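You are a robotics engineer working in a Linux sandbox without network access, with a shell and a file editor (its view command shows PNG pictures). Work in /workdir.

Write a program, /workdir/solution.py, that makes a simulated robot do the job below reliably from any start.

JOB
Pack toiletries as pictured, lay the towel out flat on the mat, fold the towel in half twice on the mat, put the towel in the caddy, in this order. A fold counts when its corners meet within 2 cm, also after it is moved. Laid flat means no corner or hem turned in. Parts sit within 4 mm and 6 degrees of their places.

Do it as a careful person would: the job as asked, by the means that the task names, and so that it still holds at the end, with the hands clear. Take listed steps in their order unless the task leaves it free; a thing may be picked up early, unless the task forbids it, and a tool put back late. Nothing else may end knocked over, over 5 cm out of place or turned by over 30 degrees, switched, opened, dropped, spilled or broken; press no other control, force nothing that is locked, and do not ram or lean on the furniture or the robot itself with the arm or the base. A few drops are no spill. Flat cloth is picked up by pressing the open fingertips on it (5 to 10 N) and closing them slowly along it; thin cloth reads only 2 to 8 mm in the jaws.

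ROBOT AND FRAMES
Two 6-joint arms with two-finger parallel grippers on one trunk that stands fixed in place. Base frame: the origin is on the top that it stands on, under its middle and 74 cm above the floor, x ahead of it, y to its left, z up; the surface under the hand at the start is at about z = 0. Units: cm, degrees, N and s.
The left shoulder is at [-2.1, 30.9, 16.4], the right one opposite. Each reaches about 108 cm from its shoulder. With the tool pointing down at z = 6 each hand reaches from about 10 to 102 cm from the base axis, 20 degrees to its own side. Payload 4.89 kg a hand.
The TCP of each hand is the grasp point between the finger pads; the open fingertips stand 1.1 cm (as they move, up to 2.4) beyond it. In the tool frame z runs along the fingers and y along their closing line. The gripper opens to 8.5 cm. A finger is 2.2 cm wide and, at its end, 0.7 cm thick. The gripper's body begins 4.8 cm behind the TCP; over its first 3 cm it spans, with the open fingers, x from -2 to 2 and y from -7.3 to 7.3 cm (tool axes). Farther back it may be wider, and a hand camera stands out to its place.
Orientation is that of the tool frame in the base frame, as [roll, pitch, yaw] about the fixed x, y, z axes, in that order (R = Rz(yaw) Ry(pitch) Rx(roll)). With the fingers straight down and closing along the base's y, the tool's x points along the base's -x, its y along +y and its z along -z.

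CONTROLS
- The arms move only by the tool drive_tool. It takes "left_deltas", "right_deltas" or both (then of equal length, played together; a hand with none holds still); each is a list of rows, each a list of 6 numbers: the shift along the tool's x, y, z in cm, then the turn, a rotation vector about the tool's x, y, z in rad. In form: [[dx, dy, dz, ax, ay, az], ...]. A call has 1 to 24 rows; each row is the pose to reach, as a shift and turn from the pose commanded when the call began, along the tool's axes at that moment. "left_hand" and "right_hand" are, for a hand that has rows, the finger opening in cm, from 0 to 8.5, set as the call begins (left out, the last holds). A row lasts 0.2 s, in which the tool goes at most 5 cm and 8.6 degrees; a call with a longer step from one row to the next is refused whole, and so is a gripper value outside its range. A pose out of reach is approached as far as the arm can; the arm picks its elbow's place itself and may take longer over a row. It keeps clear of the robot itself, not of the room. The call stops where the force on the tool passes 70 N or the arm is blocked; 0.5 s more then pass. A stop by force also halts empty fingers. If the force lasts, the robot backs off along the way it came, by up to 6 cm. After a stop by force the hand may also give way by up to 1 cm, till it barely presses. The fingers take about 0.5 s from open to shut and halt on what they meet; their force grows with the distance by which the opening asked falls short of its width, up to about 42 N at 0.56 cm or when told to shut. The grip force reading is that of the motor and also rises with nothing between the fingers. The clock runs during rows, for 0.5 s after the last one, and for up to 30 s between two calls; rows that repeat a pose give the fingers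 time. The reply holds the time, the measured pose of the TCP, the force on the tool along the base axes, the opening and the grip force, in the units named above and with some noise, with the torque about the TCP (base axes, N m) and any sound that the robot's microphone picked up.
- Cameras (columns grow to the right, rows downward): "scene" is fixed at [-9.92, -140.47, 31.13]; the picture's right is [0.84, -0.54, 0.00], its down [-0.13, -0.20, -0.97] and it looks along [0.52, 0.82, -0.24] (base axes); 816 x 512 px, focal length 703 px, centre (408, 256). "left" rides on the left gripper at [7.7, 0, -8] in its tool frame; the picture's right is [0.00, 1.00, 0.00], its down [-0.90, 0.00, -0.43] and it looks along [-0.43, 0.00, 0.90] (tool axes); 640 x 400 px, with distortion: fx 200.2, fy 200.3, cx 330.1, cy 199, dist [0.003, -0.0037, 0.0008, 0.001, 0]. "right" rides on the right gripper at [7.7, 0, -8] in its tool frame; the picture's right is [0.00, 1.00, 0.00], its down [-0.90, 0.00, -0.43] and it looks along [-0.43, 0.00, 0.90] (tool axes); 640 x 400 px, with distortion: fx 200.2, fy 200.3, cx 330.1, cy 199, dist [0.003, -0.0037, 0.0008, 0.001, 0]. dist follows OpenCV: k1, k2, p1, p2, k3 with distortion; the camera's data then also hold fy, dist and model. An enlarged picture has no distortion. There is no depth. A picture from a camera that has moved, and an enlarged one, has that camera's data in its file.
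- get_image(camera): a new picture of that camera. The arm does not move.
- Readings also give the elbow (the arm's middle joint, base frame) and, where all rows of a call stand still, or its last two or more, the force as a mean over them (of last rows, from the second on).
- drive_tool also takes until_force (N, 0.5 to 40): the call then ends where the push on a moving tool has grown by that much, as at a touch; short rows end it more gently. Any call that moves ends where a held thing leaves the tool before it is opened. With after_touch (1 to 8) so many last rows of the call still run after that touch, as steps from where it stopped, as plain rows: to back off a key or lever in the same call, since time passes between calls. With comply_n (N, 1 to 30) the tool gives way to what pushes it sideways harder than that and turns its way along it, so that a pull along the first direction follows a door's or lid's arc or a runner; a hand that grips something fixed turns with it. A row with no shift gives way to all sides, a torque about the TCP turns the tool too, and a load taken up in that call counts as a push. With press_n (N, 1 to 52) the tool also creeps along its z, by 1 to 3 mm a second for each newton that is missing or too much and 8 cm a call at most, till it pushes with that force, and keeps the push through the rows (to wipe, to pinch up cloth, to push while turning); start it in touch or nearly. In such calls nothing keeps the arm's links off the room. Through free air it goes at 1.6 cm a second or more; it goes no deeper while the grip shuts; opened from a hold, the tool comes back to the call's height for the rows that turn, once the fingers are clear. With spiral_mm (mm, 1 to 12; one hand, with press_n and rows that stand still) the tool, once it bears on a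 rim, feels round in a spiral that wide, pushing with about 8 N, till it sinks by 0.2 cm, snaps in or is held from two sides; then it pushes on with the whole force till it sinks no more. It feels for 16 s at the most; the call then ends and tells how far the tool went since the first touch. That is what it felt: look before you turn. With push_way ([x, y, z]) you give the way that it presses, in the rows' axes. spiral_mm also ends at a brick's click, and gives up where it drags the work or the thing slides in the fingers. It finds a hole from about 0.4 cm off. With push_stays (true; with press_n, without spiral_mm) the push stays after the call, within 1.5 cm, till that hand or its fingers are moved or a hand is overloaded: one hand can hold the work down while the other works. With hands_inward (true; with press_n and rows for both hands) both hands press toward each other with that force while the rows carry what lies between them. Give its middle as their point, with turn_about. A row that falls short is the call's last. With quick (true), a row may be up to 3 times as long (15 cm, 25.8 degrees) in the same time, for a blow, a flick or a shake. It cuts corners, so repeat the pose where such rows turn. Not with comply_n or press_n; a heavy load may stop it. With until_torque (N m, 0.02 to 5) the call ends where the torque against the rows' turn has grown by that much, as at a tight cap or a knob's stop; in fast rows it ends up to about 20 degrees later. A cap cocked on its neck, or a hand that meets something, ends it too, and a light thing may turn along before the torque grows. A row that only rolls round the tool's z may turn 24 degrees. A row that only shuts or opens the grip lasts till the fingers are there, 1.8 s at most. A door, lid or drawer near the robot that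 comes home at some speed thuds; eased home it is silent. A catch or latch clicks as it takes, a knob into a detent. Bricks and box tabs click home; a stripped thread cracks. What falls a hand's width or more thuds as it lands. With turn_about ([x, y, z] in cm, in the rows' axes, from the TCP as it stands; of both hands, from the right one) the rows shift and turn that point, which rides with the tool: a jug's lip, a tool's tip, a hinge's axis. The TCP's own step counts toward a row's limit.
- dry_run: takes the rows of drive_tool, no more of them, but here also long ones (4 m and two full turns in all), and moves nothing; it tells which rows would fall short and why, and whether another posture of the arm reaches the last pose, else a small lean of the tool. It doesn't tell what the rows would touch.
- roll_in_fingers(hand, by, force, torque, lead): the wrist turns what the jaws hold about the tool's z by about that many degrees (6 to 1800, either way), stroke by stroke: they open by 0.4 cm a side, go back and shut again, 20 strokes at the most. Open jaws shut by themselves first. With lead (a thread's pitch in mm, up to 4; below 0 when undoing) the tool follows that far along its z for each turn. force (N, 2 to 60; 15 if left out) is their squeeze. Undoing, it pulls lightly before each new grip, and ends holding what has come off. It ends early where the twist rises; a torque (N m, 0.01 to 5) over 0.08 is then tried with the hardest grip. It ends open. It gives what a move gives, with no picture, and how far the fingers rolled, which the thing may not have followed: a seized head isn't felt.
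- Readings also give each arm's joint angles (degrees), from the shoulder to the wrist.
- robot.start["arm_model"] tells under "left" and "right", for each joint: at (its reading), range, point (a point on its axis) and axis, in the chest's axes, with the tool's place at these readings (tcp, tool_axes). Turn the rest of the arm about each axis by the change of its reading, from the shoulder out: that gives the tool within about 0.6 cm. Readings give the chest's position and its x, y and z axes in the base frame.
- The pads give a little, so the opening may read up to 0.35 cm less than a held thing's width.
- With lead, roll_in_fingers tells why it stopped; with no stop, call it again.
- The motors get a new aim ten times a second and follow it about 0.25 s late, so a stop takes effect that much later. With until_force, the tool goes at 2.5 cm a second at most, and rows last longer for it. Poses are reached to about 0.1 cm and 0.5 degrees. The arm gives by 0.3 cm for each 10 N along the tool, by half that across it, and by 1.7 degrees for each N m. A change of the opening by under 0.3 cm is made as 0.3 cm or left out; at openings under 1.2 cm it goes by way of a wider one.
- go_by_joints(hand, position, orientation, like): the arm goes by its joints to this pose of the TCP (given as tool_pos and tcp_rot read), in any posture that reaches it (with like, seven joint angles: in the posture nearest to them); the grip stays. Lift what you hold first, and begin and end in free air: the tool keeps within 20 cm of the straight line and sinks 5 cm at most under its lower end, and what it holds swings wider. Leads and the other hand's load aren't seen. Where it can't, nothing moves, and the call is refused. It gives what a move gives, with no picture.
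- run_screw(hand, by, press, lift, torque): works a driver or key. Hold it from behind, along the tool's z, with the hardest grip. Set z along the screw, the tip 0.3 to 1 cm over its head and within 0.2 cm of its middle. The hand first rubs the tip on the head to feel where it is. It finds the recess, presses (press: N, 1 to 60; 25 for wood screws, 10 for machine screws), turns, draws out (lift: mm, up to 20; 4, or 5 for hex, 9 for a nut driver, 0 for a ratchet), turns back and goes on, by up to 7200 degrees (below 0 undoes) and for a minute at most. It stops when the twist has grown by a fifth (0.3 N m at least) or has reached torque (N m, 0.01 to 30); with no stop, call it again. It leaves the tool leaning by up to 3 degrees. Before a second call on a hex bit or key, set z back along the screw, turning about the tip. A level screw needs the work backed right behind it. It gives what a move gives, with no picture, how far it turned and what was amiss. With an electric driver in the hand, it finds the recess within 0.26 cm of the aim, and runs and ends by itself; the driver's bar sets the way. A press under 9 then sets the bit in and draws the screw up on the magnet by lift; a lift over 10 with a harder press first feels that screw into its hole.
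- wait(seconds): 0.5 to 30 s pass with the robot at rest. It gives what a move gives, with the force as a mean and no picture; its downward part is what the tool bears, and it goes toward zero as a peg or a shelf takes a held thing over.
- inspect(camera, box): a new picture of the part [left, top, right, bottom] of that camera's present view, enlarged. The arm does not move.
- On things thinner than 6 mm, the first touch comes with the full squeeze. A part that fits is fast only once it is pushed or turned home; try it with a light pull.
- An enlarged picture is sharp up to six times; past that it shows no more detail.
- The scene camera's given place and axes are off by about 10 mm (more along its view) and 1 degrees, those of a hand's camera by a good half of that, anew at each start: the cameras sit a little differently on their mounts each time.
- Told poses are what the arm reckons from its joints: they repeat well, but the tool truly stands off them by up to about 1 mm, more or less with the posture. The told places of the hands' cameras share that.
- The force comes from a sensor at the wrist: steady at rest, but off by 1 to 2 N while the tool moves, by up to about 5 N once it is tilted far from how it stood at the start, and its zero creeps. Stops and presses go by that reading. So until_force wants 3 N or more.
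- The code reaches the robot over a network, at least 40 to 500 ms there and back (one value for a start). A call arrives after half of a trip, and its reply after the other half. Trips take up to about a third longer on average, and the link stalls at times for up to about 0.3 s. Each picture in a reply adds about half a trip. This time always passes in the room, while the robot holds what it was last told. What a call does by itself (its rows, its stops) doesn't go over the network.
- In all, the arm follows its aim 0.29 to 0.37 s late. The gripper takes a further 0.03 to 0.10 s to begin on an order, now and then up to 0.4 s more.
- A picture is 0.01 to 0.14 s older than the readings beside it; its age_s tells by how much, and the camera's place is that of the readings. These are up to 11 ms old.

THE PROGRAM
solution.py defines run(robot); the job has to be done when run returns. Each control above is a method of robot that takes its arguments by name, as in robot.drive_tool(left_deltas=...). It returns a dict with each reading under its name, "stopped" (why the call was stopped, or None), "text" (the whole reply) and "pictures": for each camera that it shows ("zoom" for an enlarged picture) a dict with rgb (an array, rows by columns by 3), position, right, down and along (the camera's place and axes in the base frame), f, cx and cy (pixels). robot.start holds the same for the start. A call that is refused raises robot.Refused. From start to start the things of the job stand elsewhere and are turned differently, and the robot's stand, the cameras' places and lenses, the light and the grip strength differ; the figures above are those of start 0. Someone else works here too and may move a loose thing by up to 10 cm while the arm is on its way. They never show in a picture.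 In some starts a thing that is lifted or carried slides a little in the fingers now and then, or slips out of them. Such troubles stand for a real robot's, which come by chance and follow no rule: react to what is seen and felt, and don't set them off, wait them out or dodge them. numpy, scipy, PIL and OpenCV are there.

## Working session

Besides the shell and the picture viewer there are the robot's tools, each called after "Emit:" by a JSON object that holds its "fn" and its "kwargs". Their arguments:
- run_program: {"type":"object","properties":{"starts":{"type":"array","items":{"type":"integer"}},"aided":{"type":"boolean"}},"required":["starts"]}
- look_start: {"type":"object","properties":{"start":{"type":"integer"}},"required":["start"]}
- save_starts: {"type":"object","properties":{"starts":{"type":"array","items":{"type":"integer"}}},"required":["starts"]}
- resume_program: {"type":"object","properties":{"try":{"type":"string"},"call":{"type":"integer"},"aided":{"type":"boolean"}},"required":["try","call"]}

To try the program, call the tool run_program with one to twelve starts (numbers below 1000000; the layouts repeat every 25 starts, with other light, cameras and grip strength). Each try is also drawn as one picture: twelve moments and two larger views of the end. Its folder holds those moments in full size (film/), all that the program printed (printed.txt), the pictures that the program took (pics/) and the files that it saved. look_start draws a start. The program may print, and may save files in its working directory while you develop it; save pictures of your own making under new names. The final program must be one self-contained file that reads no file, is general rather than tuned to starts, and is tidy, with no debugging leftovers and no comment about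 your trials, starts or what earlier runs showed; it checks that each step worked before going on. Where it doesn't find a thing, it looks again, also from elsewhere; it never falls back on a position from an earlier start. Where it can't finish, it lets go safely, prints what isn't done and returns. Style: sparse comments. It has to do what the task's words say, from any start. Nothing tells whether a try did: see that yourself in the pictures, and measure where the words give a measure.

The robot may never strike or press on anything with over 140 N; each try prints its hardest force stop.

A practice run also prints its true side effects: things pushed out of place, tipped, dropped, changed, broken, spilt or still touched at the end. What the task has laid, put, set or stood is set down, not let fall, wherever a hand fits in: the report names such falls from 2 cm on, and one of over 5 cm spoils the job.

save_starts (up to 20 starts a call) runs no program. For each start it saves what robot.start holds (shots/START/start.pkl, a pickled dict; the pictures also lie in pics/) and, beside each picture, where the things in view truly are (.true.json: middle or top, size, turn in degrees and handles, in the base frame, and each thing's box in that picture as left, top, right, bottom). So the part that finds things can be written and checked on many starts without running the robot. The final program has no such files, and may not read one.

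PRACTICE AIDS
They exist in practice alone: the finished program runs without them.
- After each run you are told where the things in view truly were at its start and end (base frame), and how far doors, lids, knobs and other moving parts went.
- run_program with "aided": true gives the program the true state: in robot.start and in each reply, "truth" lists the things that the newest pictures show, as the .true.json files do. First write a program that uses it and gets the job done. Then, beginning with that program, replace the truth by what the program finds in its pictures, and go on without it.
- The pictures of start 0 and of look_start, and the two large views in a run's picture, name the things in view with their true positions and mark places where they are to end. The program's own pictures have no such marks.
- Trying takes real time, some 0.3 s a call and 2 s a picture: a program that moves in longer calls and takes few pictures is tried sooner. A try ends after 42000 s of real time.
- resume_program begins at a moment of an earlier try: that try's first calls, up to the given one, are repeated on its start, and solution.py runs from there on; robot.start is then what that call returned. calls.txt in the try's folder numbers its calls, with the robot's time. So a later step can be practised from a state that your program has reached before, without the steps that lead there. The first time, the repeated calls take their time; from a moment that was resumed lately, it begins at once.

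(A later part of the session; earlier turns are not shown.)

View /workdir/tmp/m.jpg

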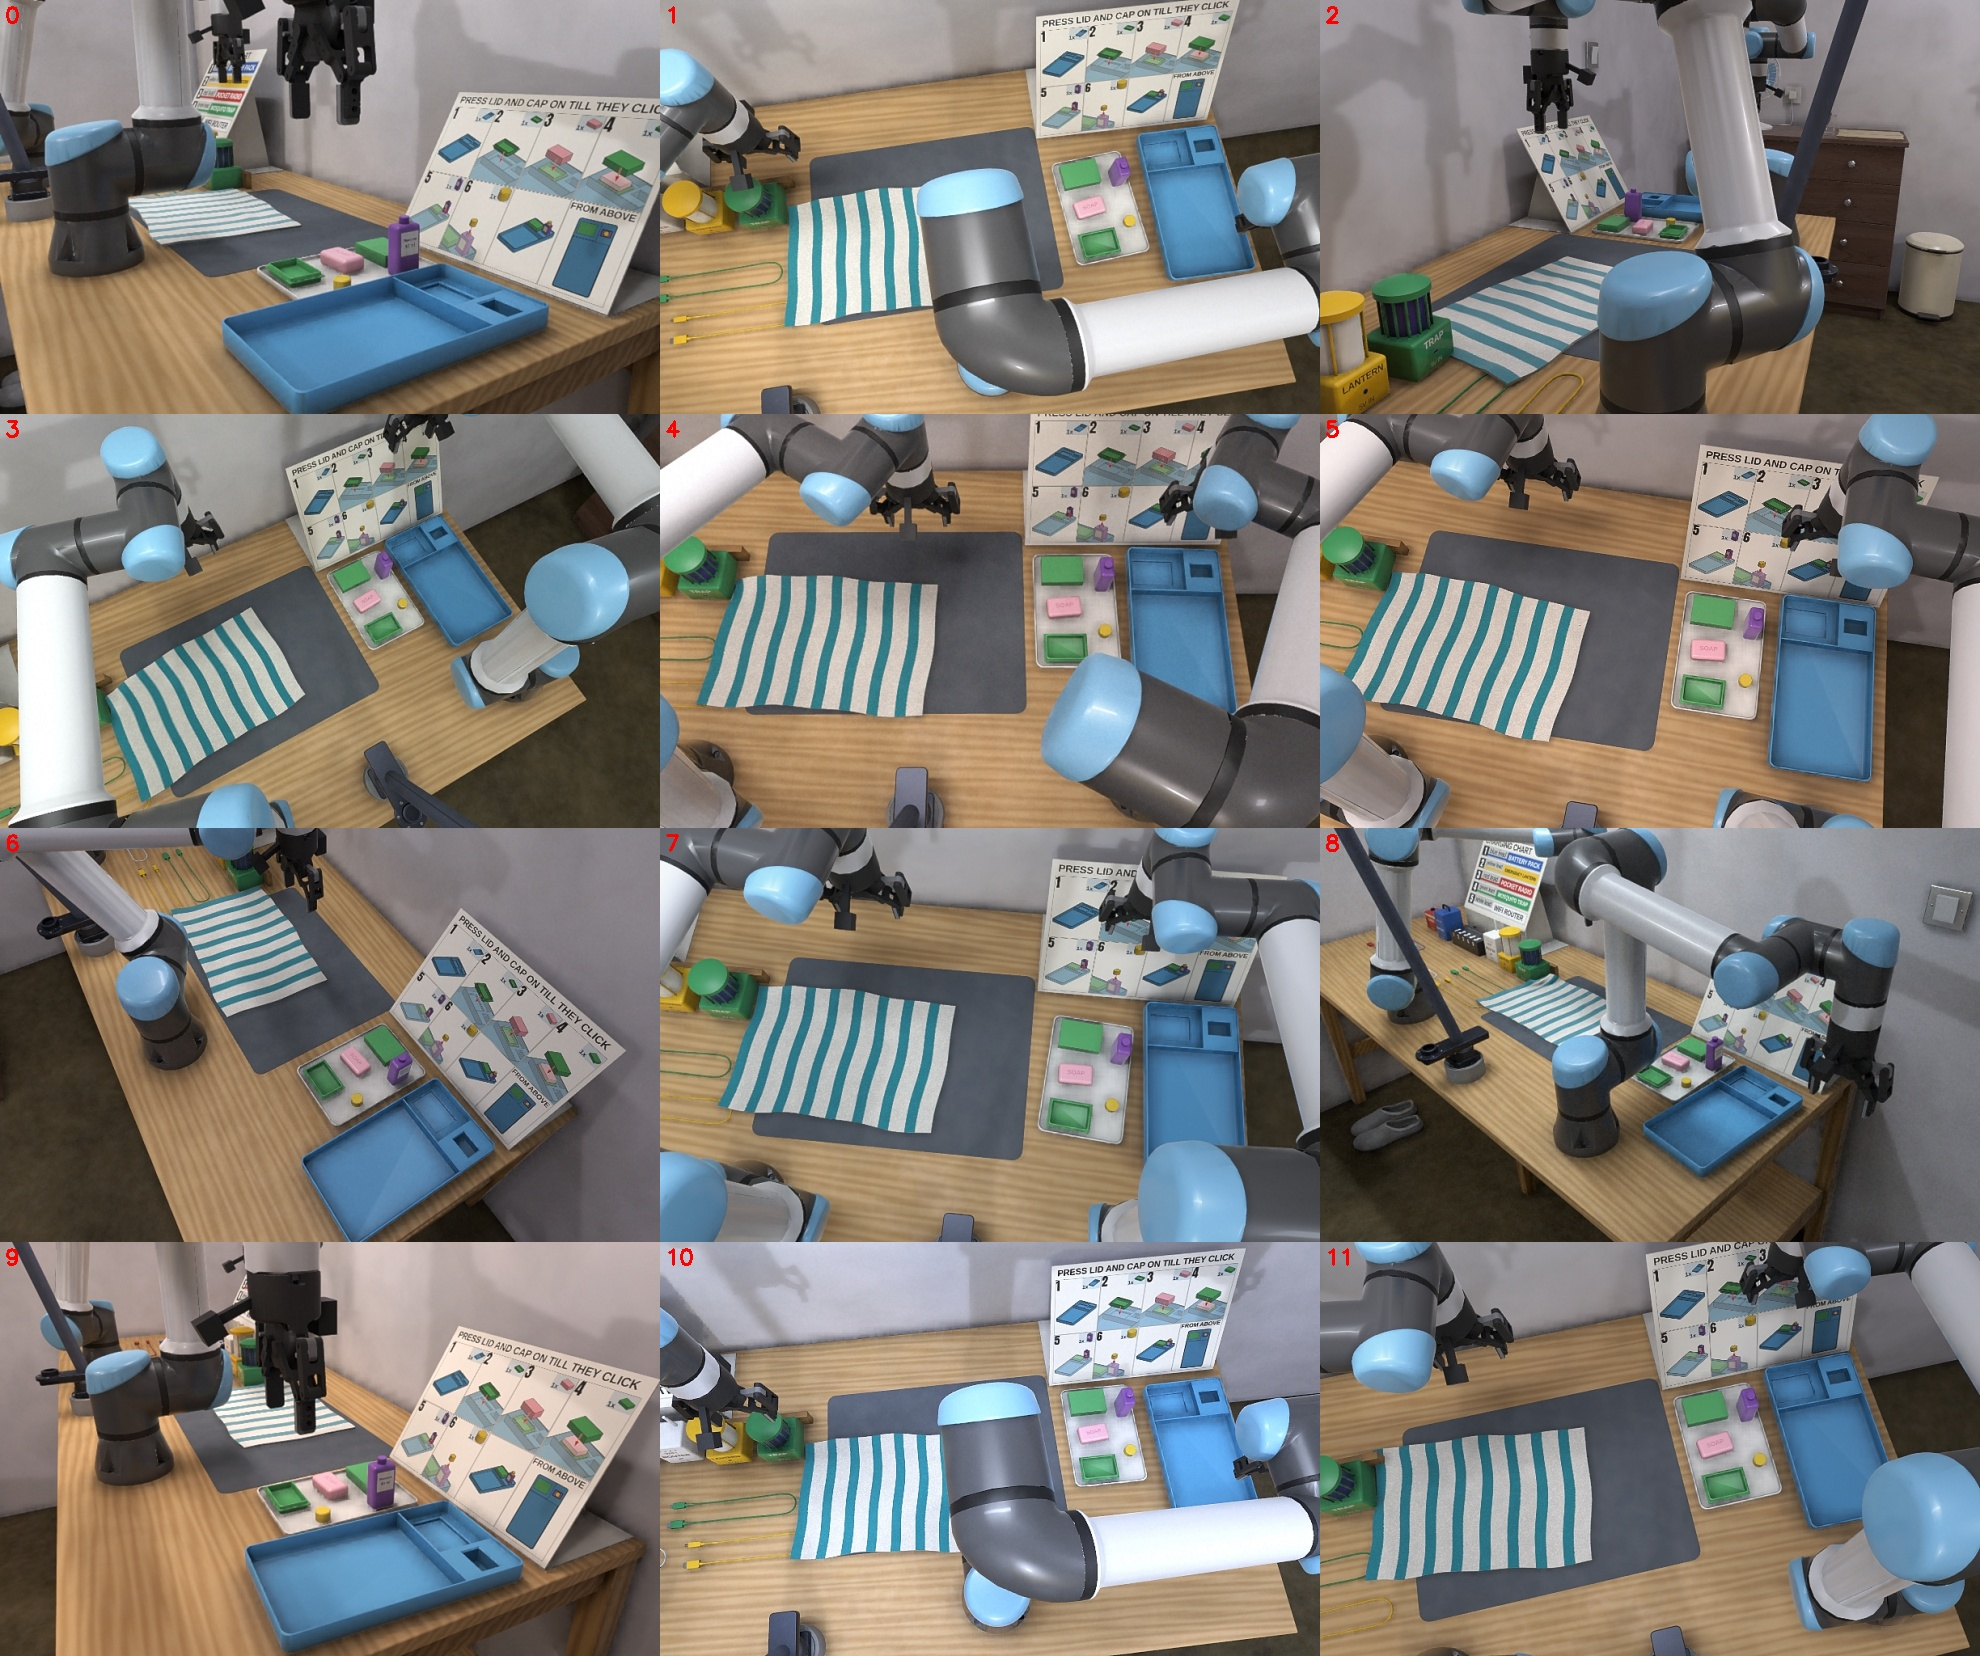

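View /workdir/tmp/m2.jpg

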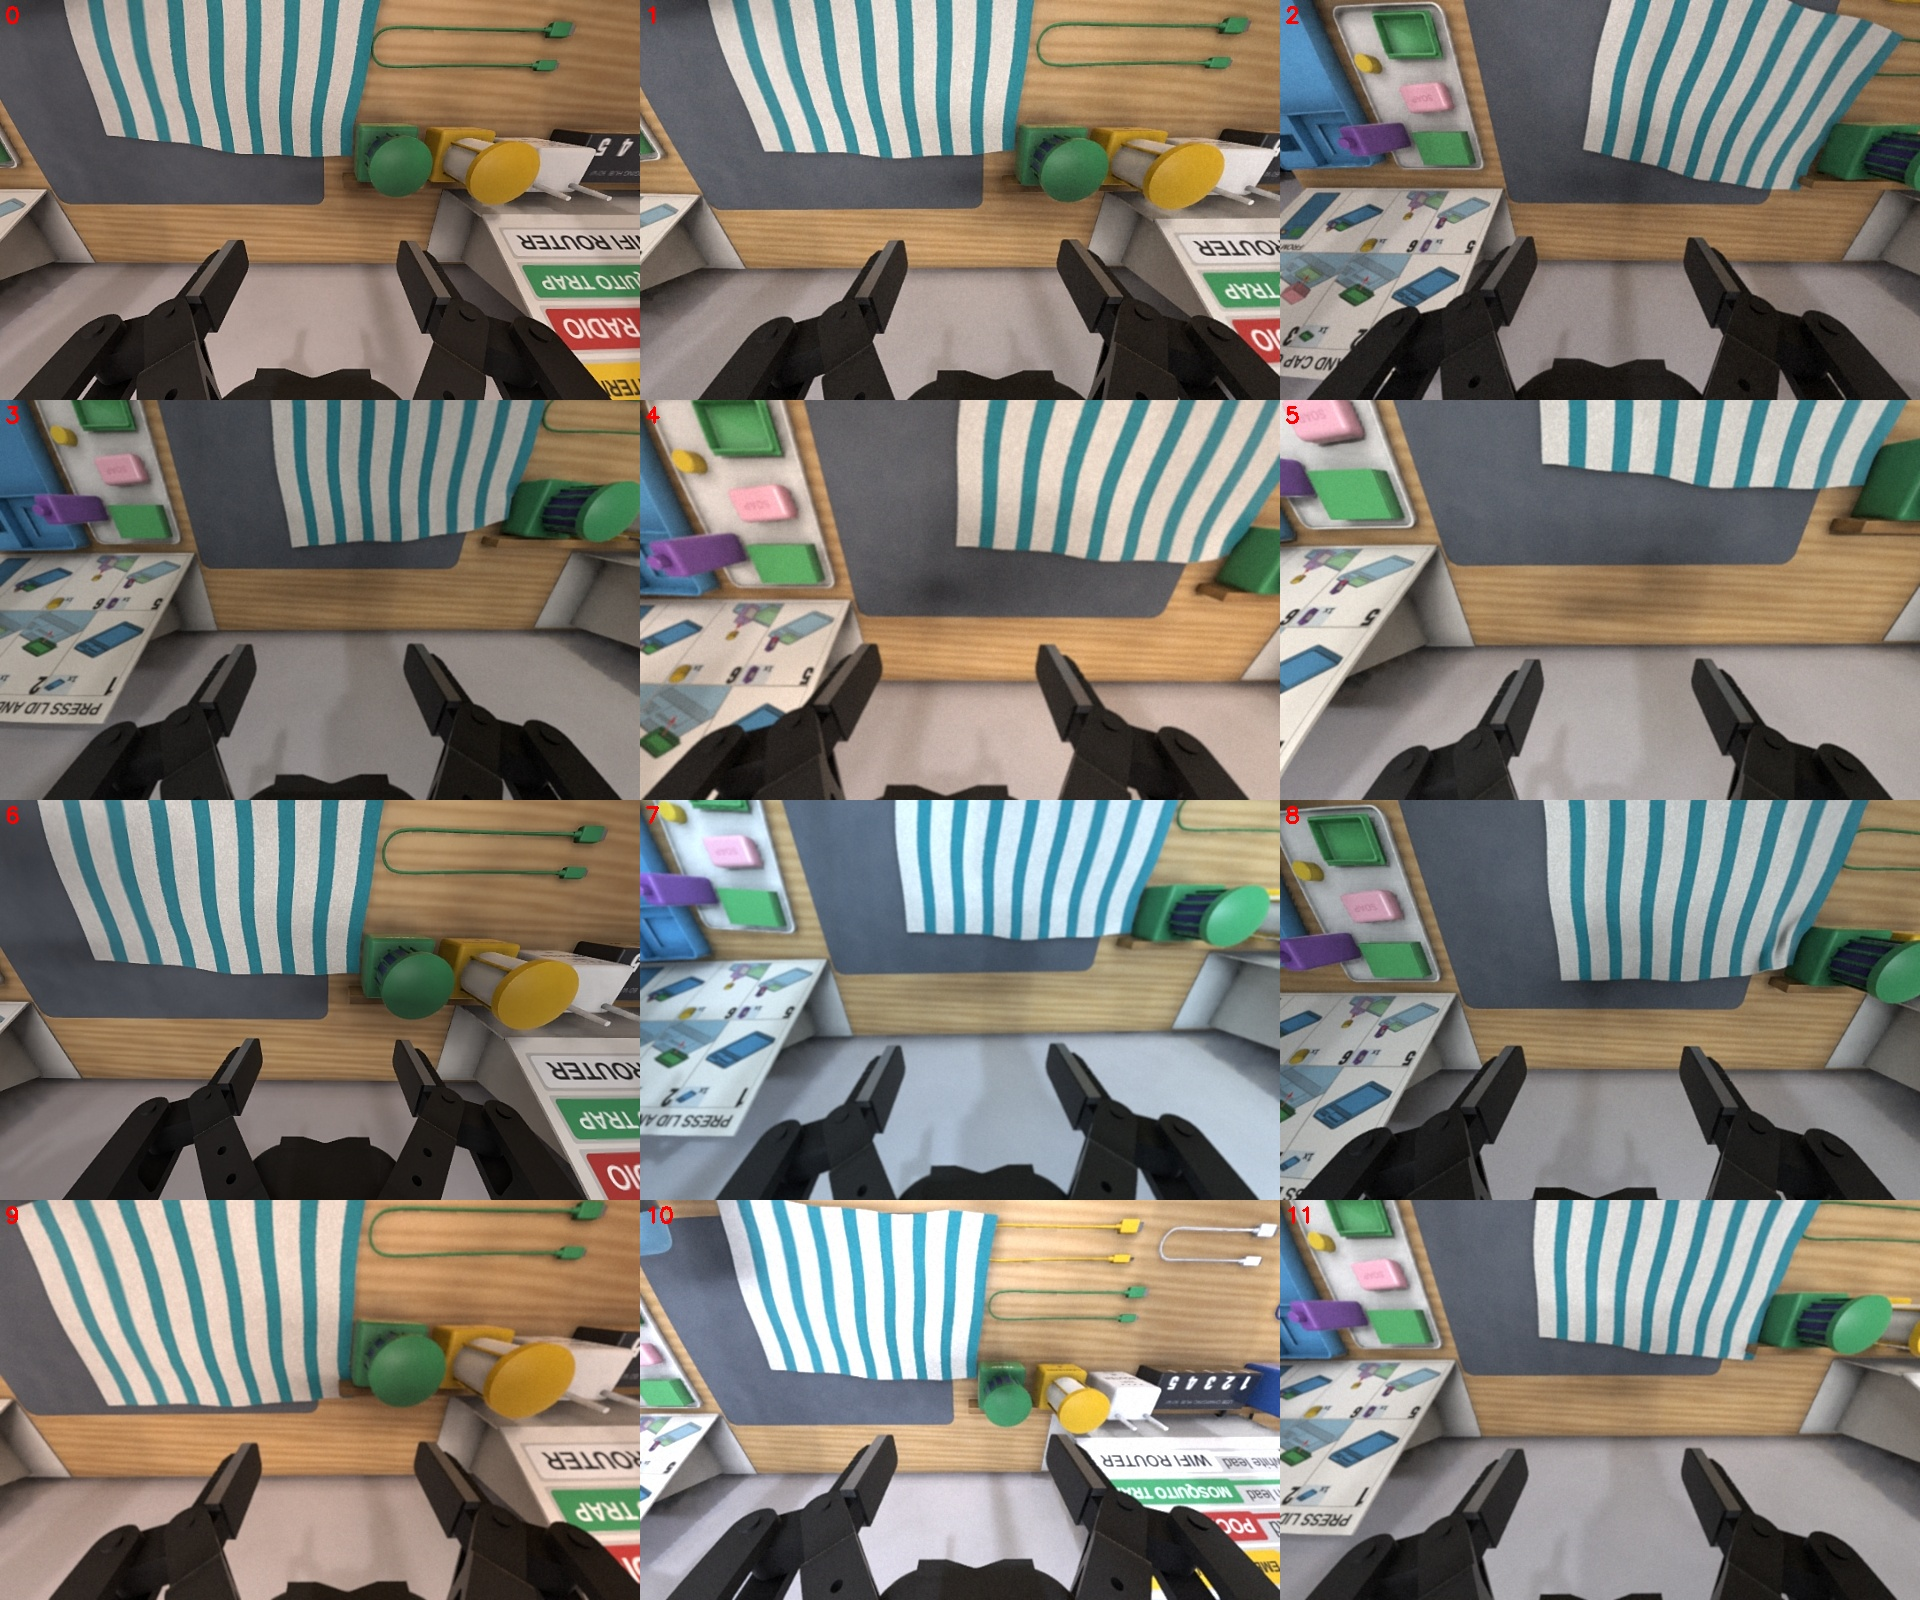

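View /workdir/tmp/m3.jpg

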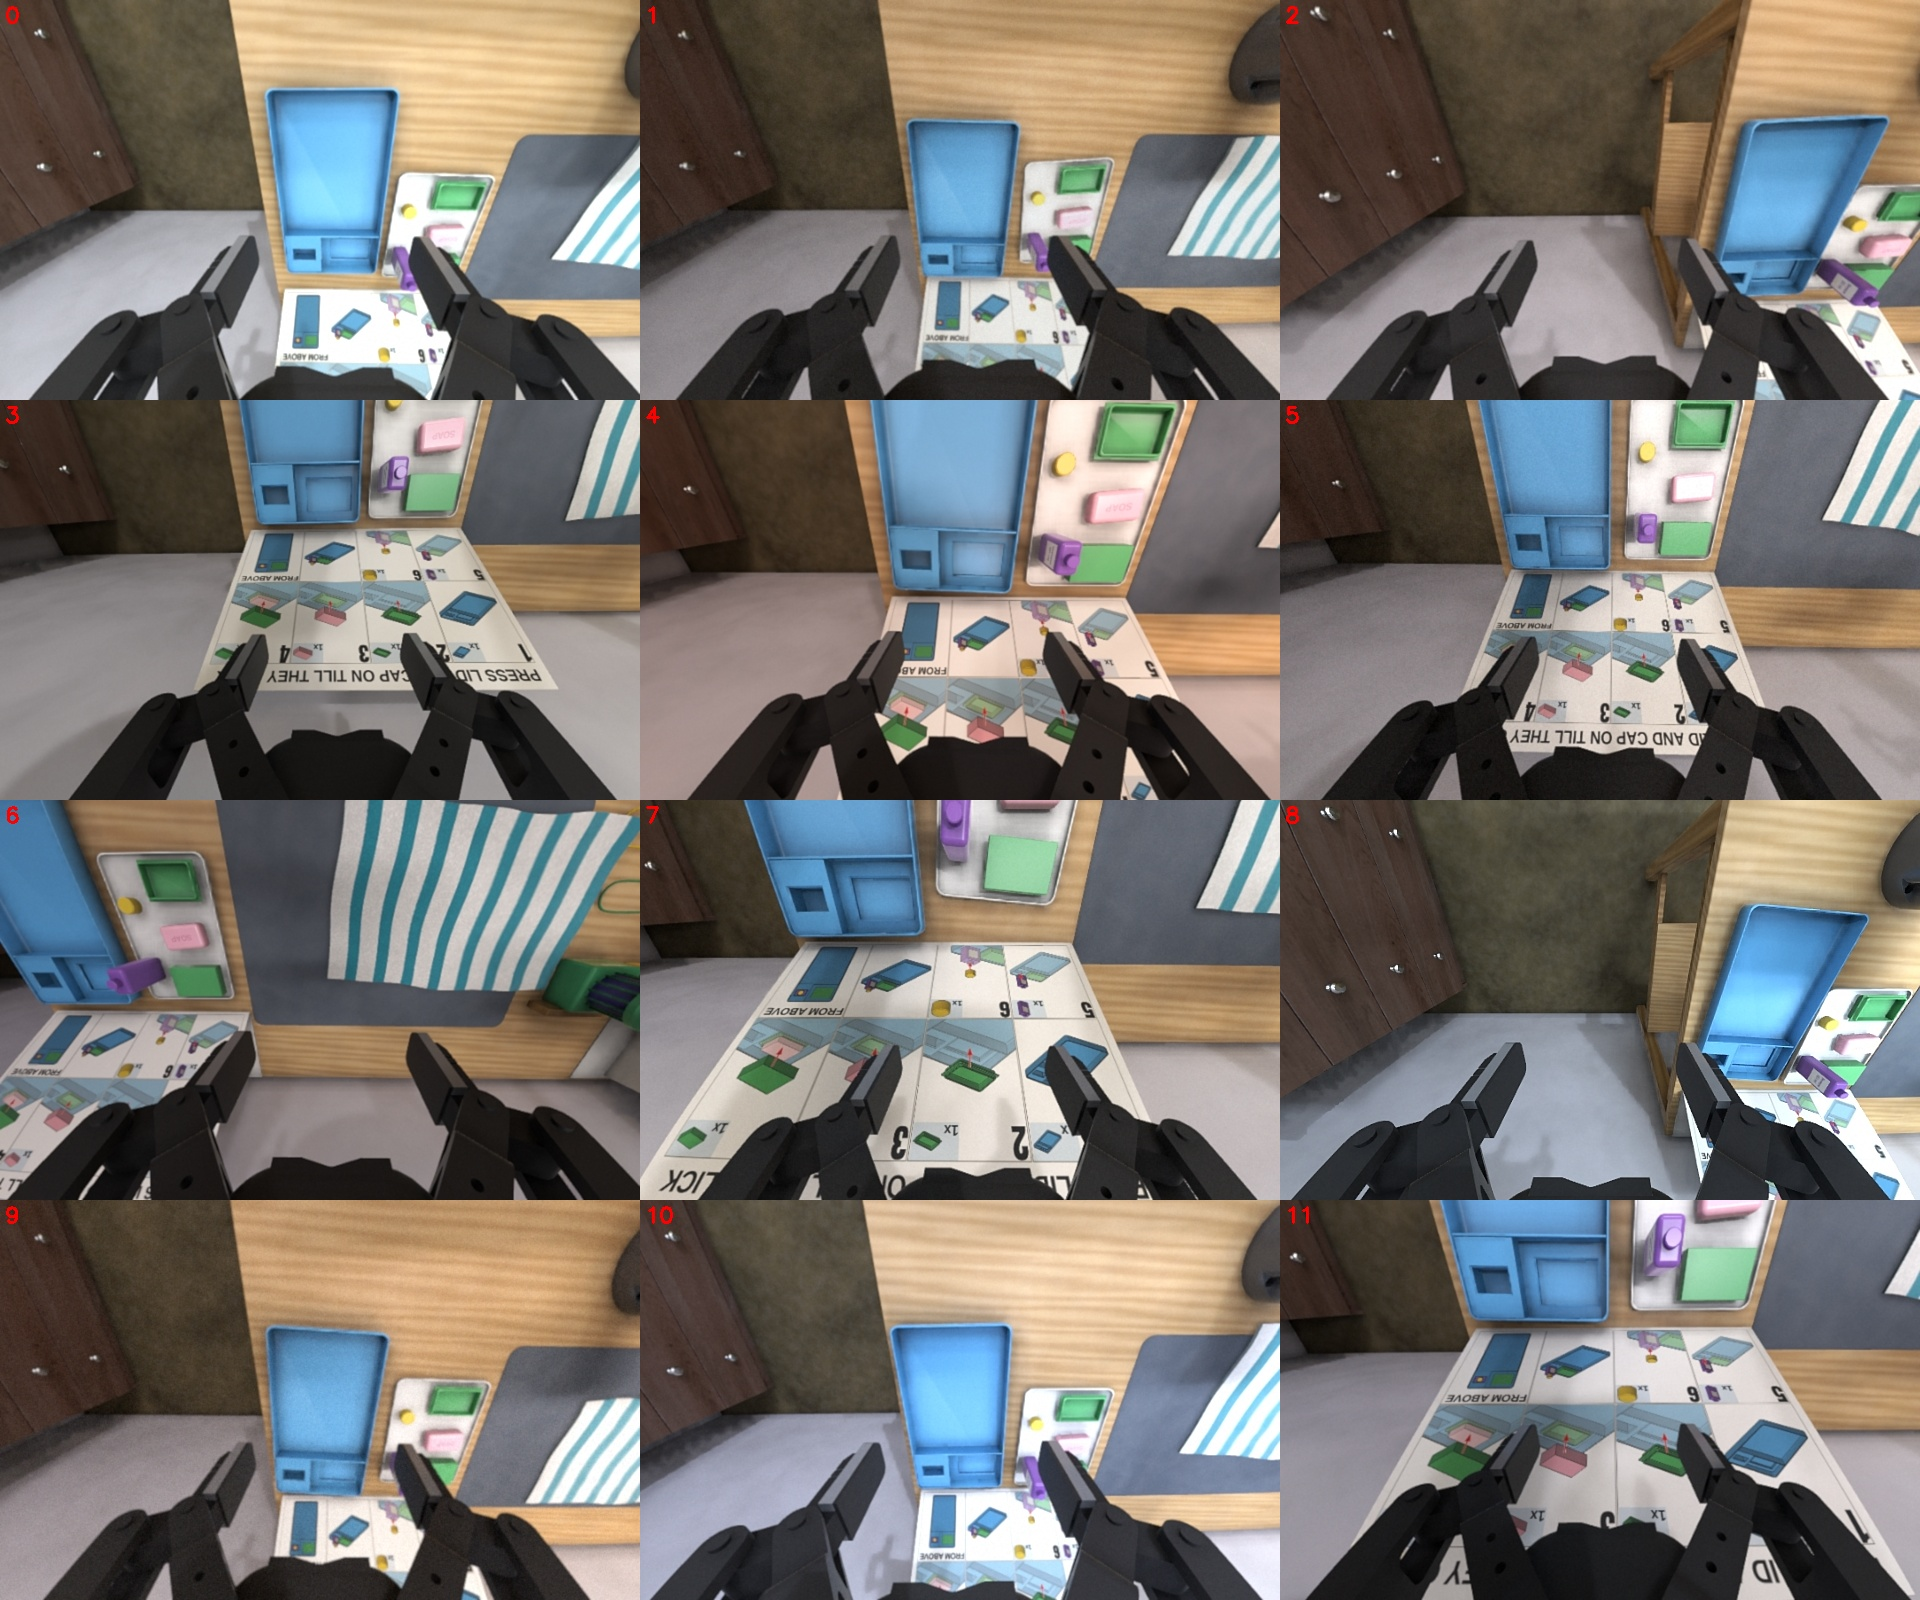

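```bash
cd /workdir && cat > tab.py <<'E'
import pickle,json,sys,glob,numpy as np
for s in map(int,sys.argv[1:]):
    d=pickle.load(open(f'shots/{s}/start.pkl','rb'))
    T={}
    for f in glob.glob(f'shots/{s}/pics/*.true.json'):
        for t in json.load(open(f))['things']:
            T[t['name']+('_top' if 'top' in t else '')]=t
    am=d['arm_model']
    print(f'== {s} L{d["left_tool_pos"]} R{d["right_tool_pos"]} baseL{am["left"]["point"][0]} baseR{am["right"]["point"][0]} chest{d["chest position"]} f {d["pictures"]["left"]["f"]} {d["pictures"]["right"]["f"]} dist {d["pictures"]["right"].get("dist")} {d["pictures"]["right"].get("model")}')
    print('   jL',d['left_joint angles'],'jR',d['right_joint angles'], 'scene',d['pictures']['scene']['position'])
    print('  ',' | '.join(f"{n[:9]} {T[n].get('centre',T[n].get('top'))} {T[n].get('yaw')}" for n in ['caddy','white toiletry tray','mat_top','mosquito trap'] if n in T))
    print('  ',' | '.join(f"{T[n].get('centre')[:2]} {T[n].get('yaw')} {T[n]['size']}" for n in ['soap dish','pink soap','soap dish lid','travel shampoo','shampoo cap'] if n in T))
    print('   towel',T['towel']['own_corners'],T['towel']['top_z'],T['towel']['lies_open'])
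E
python3 tab.py 0 1 2 3 4 5 6 7 8 9 10 11
```

```text
== 0 L[47.25, -4.71, 29.2] R[20.82, -91.21, 27.18] baseL[6.0, 42.0, 0.0] baseR[6.0, -42.0, 0.0] chest[0.0, 0.02, 16.38] f 200.2 200.2 dist [ 0.003  -0.0037  0.0008  0.001   0.    ] radial
   jL [36.2, 16.2, 0.0, 79.4, 95.6, 90.0, 36.2] jR [-88.4, 1.5, 0.0, 99.5, 101.1, 90.0, -88.4] scene [  -9.92 -140.47   31.13]
   caddy [29.3, -91.4, 1.6] -90.0 | white toi [37.6, -71.3, 0.6] -92.0 | mat_top [38.5, -33.0, 0.2] -90.0 | mosquito  [47.0, 4.5, 6.8] -90.0
   [29.2, -68.5] -92.0 [8.7, 5.9, 1.7] | [37.7, -68.8] -87.0 [7.0, 4.2, 2.4] | [46.0, -69.0] -92.0 [8.7, 5.9, 2.1] | [43.5, -77.0] -2.0 [4.4, 2.8, 9.3] | [32.5, -76.7] 88.0 [2.6, 2.6, 1.8]
   towel [[21.3, 3.8, 0.3], [17.3, -40.1, 0.5], [44.6, -43.6, 0.4], [48.3, -0.3, 0.3]] 0.7 1.0
== 1 L[46.9, -7.2, 27.93] R[20.77, -91.49, 30.48] baseL[6.0, 42.0, 0.0] baseR[6.0, -42.0, 0.0] chest[0.0, -0.0, 16.39] f 200.2 200.2 dist [ 0.003  -0.0037  0.0008  0.001   0.    ] radial
   jL [38.2, 18.7, 0.0, 78.0, 96.7, 90.0, 38.2] jR [-88.4, 1.2, 0.0, 94.9, 96.1, 90.0, -88.4] scene [  8.17 -42.85 112.36]
   caddy [33.5, -93.0, 1.6] -91.0 | white toi [35.7, -71.8, 0.6] -86.0 | mat_top [38.5, -33.0, 0.2] -90.0 | mosquito  [47.0, 4.5, 6.8] -90.0
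   [27.0, -69.8] -86.0 [8.7, 5.9, 1.7] | [35.5, -69.3] -81.0 [7.0, 4.2, 2.4] | [43.8, -68.8] -86.0 [8.7, 5.9, 2.1] | [42.0, -77.0] 4.0 [4.4, 2.8, 9.3] | [31.0, -77.7] 94.0 [2.6, 2.6, 1.8]
   towel [[19.5, 1.6, 0.7], [19.1, -42.4, 0.4], [46.6, -43.8, 0.4], [46.9, -0.2, 0.3]] 0.8 1.0
== 2 L[46.68, -8.65, 30.7] R[20.64, -92.74, 24.34] baseL[6.0, 42.0, 0.0] baseR[6.0, -42.0, 0.0] chest[-0.0, 0.0, 16.4] f 200.2 200.2 dist [ 0.003  -0.0037  0.0008  0.001   0.    ] radial
   jL [39.3, 19.8, 0.0, 72.3, 92.1, 90.0, 39.3] jR [-88.6, 4.4, 0.0, 100.7, 105.1, 90.0, -88.6] scene [-13.85  96.65  45.32]
   caddy [32.4, -62.6, 1.6] -88.0 | mat_top [38.5, -3.0, 0.2] -90.0
   [29.8, -39.4] -90.0 [8.7, 5.9, 1.7] | [38.3, -39.4] -85.0 [7.0, 4.2, 2.4] | [46.6, -39.4] -90.0 [8.7, 5.9, 2.1] | [44.3, -47.5] 0.0 [4.4, 2.8, 9.3] | [33.3, -47.5] 90.0 [2.6, 2.6, 1.8]
   towel [[29.3, 35.7, 0.7], [20.0, -7.4, 0.4], [46.8, -14.0, 0.4], [54.9, 29.1, 1.0]] 1.1 1.0
== 3 L[53.53, 16.82, 34.38] R[58.83, -36.65, 33.85] baseL[6.0, 42.0, 0.0] baseR[6.0, -42.0, 0.0] chest[0.0, -0.01, 16.4] f 200.2 200.2 dist [ 0.003  -0.0037  0.0008  0.001   0.    ] radial
   jL [13.5, 3.9, 0.0, 86.4, 90.3, 90.0, 13.5] jR [-8.8, 2.8, 0.0, 88.4, 91.4, 90.1, -8.8] scene [  6.04  14.07 109.96]
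   caddy [36.1, -41.2, 1.6] -90.0 | white toi [40.5, -21.2, 0.6] -90.0 | mat_top [38.5, 17.0, 0.2] -90.0
   [32.0, -18.7] -90.0 [8.7, 5.9, 1.7] | [40.5, -18.7] -85.0 [7.0, 4.2, 2.4] | [48.8, -18.7] -90.0 [8.7, 5.9, 2.1] | [46.5, -26.8] 0.0 [4.4, 2.8, 9.3] | [35.5, -26.8] 90.0 [2.6, 2.6, 1.8]
   towel [[21.7, 51.1, 1.0], [26.3, 7.3, 0.4], [53.8, 9.3, 0.4], [48.1, 50.4, 0.3]] 1.8 1.0
== 4 L[47.48, -1.07, 24.26] R[47.38, -48.74, 24.55] baseL[6.0, 42.0, 0.0] baseR[6.0, -42.0, 0.0] chest[0.01, -0.01, 16.39] f 200.2 200.2 dist [ 0.003  -0.0037  0.0008  0.001   0.    ] radial
   jL [33.2, 13.9, 0.0, 89.7, 103.6, 90.0, 33.2] jR [-27.9, -11.3, 0.0, 115.1, 103.7, 90.0, -28.0] scene [ -2.29 -12.94 109.21]
   caddy [35.3, -51.2, 1.6] -92.0 | white toi [40.0, -31.0, 0.6] -90.0 | mat_top [38.5, 7.0, 0.2] -90.0
   [31.5, -28.5] -90.0 [8.7, 5.9, 1.7] | [40.0, -28.5] -85.0 [7.0, 4.2, 2.4] | [48.3, -28.5] -90.0 [8.7, 5.9, 2.1] | [46.0, -36.6] 0.0 [4.4, 2.8, 9.3] | [35.0, -36.6] 90.0 [2.6, 2.6, 1.8]
   towel [[20.4, 43.8, 0.5], [18.2, -0.3, 0.4], [45.7, -2.5, 0.4], [47.0, 40.6, 0.1]] 1.3 1.0
== 5 L[58.16, 15.77, 24.13] R[50.55, -32.16, 32.12] baseL[6.0, 42.0, 0.0] baseR[6.0, -42.0, 0.0] chest[0.01, -0.01, 16.41] f 200.2 200.2 dist [ 0.003  -0.0037  0.0008  0.001   0.    ] radial
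   jL [13.4, 12.0, 0.0, 92.3, 104.3, 90.0, 13.5] jR [-4.7, -7.5, 0.0, 100.7, 93.3, 90.0, -4.7] scene [  7.45 -10.5  112.01]
   caddy [36.5, -41.8, 1.6] -90.0 | white toi [40.0, -21.0, 0.6] -90.0 | mat_top [38.5, 17.0, 0.2] -90.0 | mosquito  [47.0, 54.5, 6.8] -90.0
   [31.5, -18.5] -90.0 [8.7, 5.9, 1.7] | [40.0, -18.5] -85.0 [7.0, 4.2, 2.4] | [48.3, -18.5] -90.0 [8.7, 5.9, 2.1] | [46.0, -26.6] 0.0 [4.4, 2.8, 9.3] | [35.0, -26.6] 90.0 [2.6, 2.6, 1.8]
   towel [[20.5, 53.7, 0.5], [17.4, 9.7, 0.5], [44.8, 6.7, 0.4], [47.3, 49.9, 0.4]] 0.8 1.0
== 6 L[47.17, -5.29, 24.07] R[40.79, -43.6, 30.43] baseL[6.0, 42.0, 0.0] baseR[6.0, -42.0, 0.0] chest[0.0, -0.0, 16.41] f 200.2 200.2 dist [ 0.003  -0.0037  0.0008  0.001   0.    ] radial
   jL [36.7, 17.8, 0.0, 84.8, 102.7, 90.0, 36.7] jR [-25.3, -23.8, 0.0, 114.8, 91.2, 90.1, -25.2] scene [   5.83 -111.24   92.45]
   caddy [34.5, -92.2, 1.6] -89.0 | white toi [39.2, -71.8, 0.6] -89.0 | mat_top [38.5, -33.0, 0.2] -90.0 | mosquito  [47.0, 4.5, 6.8] -90.0
   [30.7, -69.4] -89.0 [8.7, 5.9, 1.7] | [39.2, -69.3] -84.0 [7.0, 4.2, 2.4] | [47.5, -69.3] -89.0 [8.7, 5.9, 2.1] | [45.3, -77.4] 1.0 [4.4, 2.8, 9.3] | [34.3, -77.5] 91.0 [2.6, 2.6, 1.8]
   towel [[21.6, 2.2, 1.0], [19.6, -41.8, 0.4], [47.1, -44.2, 0.4], [49.1, -0.2, 0.3]] 1.0 1.0
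== 7 L[52.97, 18.52, 33.21] R[57.97, -26.8, 24.98] baseL[6.0, 42.0, 0.0] baseR[6.0, -42.0, 0.0] chest[0.0, -0.0, 16.4] f 200.2 200.2 dist [ 0.003  -0.0037  0.0008  0.001   0.    ] radial
   jL [11.8, 2.2, 0.0, 90.0, 92.1, 90.0, 11.8] jR [1.9, 5.9, 0.0, 98.1, 104.0, 89.9, 2.1] scene [  7.52  -7.12 113.18]
   caddy [36.3, -43.6, 1.6] -89.0 | white toi [36.6, -22.5, 0.6] -95.0 | mat_top [38.5, 17.0, 0.2] -90.0
   [28.3, -19.3] -95.0 [8.7, 5.9, 1.7] | [36.8, -20.0] -90.0 [7.0, 4.2, 2.4] | [45.0, -20.6] -95.0 [8.7, 5.9, 2.1] | [42.1, -28.5] -5.0 [4.4, 2.8, 9.3] | [31.1, -27.6] 85.0 [2.6, 2.6, 1.8]
   towel [[23.5, 52.1, 1.0], [22.3, 8.1, 0.4], [49.8, 6.3, 0.4], [50.6, 49.8, 0.5]] 1.0 1.0
== 8 L[47.44, -2.14, 28.2] R[20.8, -91.77, 28.44] baseL[6.0, 42.0, 0.0] baseR[6.0, -42.0, 0.0] chest[-0.01, 0.02, 16.39] f 200.2 200.2 dist [ 0.003  -0.0037  0.0008  0.001   0.    ] radial
   jL [34.0, 13.9, 0.0, 83.9, 97.8, 90.0, 34.0] jR [-88.4, 2.0, 0.0, 97.1, 99.1, 90.0, -88.4] scene [ -54.19 -121.61   87.35]
   caddy [31.1, -61.9, 1.6] -94.0 | mat_top [38.5, -3.0, 0.2] -90.0 | mosquito  [47.0, 34.5, 6.8] -90.0
   [31.5, -38.5] -90.0 [8.7, 5.9, 1.7] | [40.0, -38.5] -85.0 [7.0, 4.2, 2.4] | [48.3, -38.5] -90.0 [8.7, 5.9, 2.1] | [46.0, -46.6] 0.0 [4.4, 2.8, 9.3] | [35.0, -46.6] 90.0 [2.6, 2.6, 1.8]
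   towel [[23.0, 33.2, 1.0], [25.0, -10.7, 0.4], [52.3, -10.6, 0.4], [48.9, 29.9, 1.5]] 3.1 0.99
== 9 L[47.39, -2.93, 25.06] R[20.81, -91.7, 26.53] baseL[6.0, 42.0, 0.0] baseR[6.0, -42.0, 0.0] chest[0.01, -0.01, 16.4] f 200.2 200.2 dist [ 0.003  -0.0037  0.0008  0.001   0.    ] radial
   jL [34.7, 15.4, 0.0, 86.6, 102.0, 90.0, 34.7] jR [-88.4, 2.4, 0.0, 99.6, 102.0, 90.0, -88.4] scene [   0.39 -142.96   47.4 ]
   caddy [33.4, -92.8, 1.6] -93.0 | white toi [37.0, -71.2, 0.6] -91.0 | mat_top [38.5, -33.0, 0.2] -90.0 | mosquito  [46.7, 4.7, 6.8] -93.0
   [28.5, -68.5] -91.0 [8.7, 5.9, 1.7] | [37.0, -68.7] -86.0 [7.0, 4.2, 2.4] | [45.3, -68.9] -91.0 [8.7, 5.9, 2.1] | [42.8, -76.9] -1.0 [4.4, 2.8, 9.3] | [31.8, -76.7] 89.0 [2.6, 2.6, 1.8]
   towel [[27.9, 1.2, 0.3], [28.6, -43.0, 0.4], [56.2, -43.2, 0.4], [54.9, 0.8, 0.8]] 1.0 1.0
== 10 L[38.79, -1.78, 33.96] R[20.87, -91.37, 28.2] baseL[6.0, 42.0, 0.0] baseR[6.0, -42.0, 0.0] chest[0.01, 0.0, 16.4] f 200.2 200.2 dist [ 0.003  -0.0037  0.0008  0.001   0.    ] radial
   jL [39.0, 5.2, 0.0, 85.7, 90.9, 90.0, 39.0] jR [-88.4, 1.6, 0.0, 98.0, 99.5, 90.0, -88.4] scene [  1.21 -40.76 112.18]
   caddy [33.9, -93.4, 1.6] -89.0 | white toi [40.6, -71.8, 0.6] -90.0 | mat_top [38.5, -33.0, 0.2] -90.0 | mosquito  [47.0, 4.5, 6.8] -90.0
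   [32.1, -69.2] -90.0 [8.7, 5.9, 1.7] | [40.6, -69.3] -85.0 [7.0, 4.2, 2.4] | [48.9, -69.3] -90.0 [8.7, 5.9, 2.1] | [46.6, -77.4] 0.0 [4.4, 2.8, 9.3] | [35.6, -77.4] 90.0 [2.6, 2.6, 1.8]
   towel [[19.0, 2.7, 0.6], [16.7, -41.3, 0.4], [44.2, -43.8, 0.4], [46.3, -0.2, 0.3]] 0.8 1.0
== 11 L[52.32, 20.37, 34.28] R[58.68, -32.64, 23.96] baseL[6.0, 42.0, 0.0] baseR[6.0, -42.0, 0.0] chest[0.0, -0.0, 16.4] f 200.2 200.2 dist [ 0.003  -0.0037  0.0008  0.001   0.    ] radial
   jL [9.9, 0.2, 0.0, 90.4, 90.6, 90.0, 9.9] jR [-4.4, 5.5, 0.0, 100.1, 105.5, 90.0, -4.5] scene [  5.56   3.15 111.66]
   caddy [36.2, -41.9, 1.6] -91.0 | white toi [40.0, -21.0, 0.6] -90.0 | mat_top [38.5, 17.0, 0.2] -90.0
   [31.5, -18.5] -90.0 [8.7, 5.9, 1.7] | [40.0, -18.5] -85.0 [7.0, 4.2, 2.4] | [48.3, -18.5] -90.0 [8.7, 5.9, 2.1] | [46.0, -26.6] 0.0 [4.4, 2.8, 9.3] | [35.0, -26.6] 90.0 [2.6, 2.6, 1.8]
   towel [[28.7, 53.8, 0.6], [22.9, 10.6, 0.4], [50.3, 7.0, 0.4], [54.8, 50.3, 0.9]] 1.0 1.0
```

Emit:
{"fn": "save_starts", "kwargs": {"starts": [12,13,14,15,16,17,18,19,20,21,22,23,24,25,26,27,28,29,50,75]}}

```text
shots/12: start.pkl, pics/000_scene.true.json, pics/000_right.true.json, pics/000_left.true.json
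shots/13: start.pkl, pics/000_scene.true.json, pics/000_right.true.json, pics/000_left.true.json
shots/14: start.pkl, pics/000_scene.true.json, pics/000_right.true.json, pics/000_left.true.json
shots/15: start.pkl, pics/000_scene.true.json, pics/000_right.true.json, pics/000_left.true.json
shots/16: start.pkl, pics/000_scene.true.json, pics/000_right.true.json, pics/000_left.true.json
shots/17: start.pkl, pics/000_scene.true.json, pics/000_right.true.json, pics/000_left.true.json
shots/18: start.pkl, pics/000_scene.true.json, pics/000_right.true.json, pics/000_left.true.json
shots/19: start.pkl, pics/000_scene.true.json, pics/000_right.true.json, pics/000_left.true.json
shots/20: start.pkl, pics/000_scene.true.json, pics/000_right.true.json, pics/000_left.true.json
shots/21: start.pkl, pics/000_scene.true.json, pics/000_right.true.json, pics/000_left.true.json
shots/22: start.pkl, pics/000_scene.true.json, pics/000_right.true.json, pics/000_left.true.json
shots/23: start.pkl, pics/000_scene.true.json, pics/000_right.true.json, pics/000_left.true.json
shots/24: start.pkl, pics/000_scene.true.json, pics/000_right.true.json, pics/000_left.true.json
shots/25: start.pkl, pics/000_scene.true.json, pics/000_right.true.json, pics/000_left.true.json
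shots/26: start.pkl, pics/000_scene.true.json, pics/000_right.true.json, pics/000_left.true.json
shots/27: start.pkl, pics/000_scene.true.json, pics/000_right.true.json, pics/000_left.true.json
shots/28: start.pkl, pics/000_scene.true.json, pics/000_right.true.json, pics/000_left.true.json
shots/29: start.pkl, pics/000_scene.true.json, pics/000_right.true.json, pics/000_left.true.json
shots/50: start.pkl, pics/000_scene.true.json, pics/000_right.true.json, pics/000_left.true.json
shots/75: start.pkl, pics/000_scene.true.json, pics/000_right.true.json, pics/000_left.true.json
```

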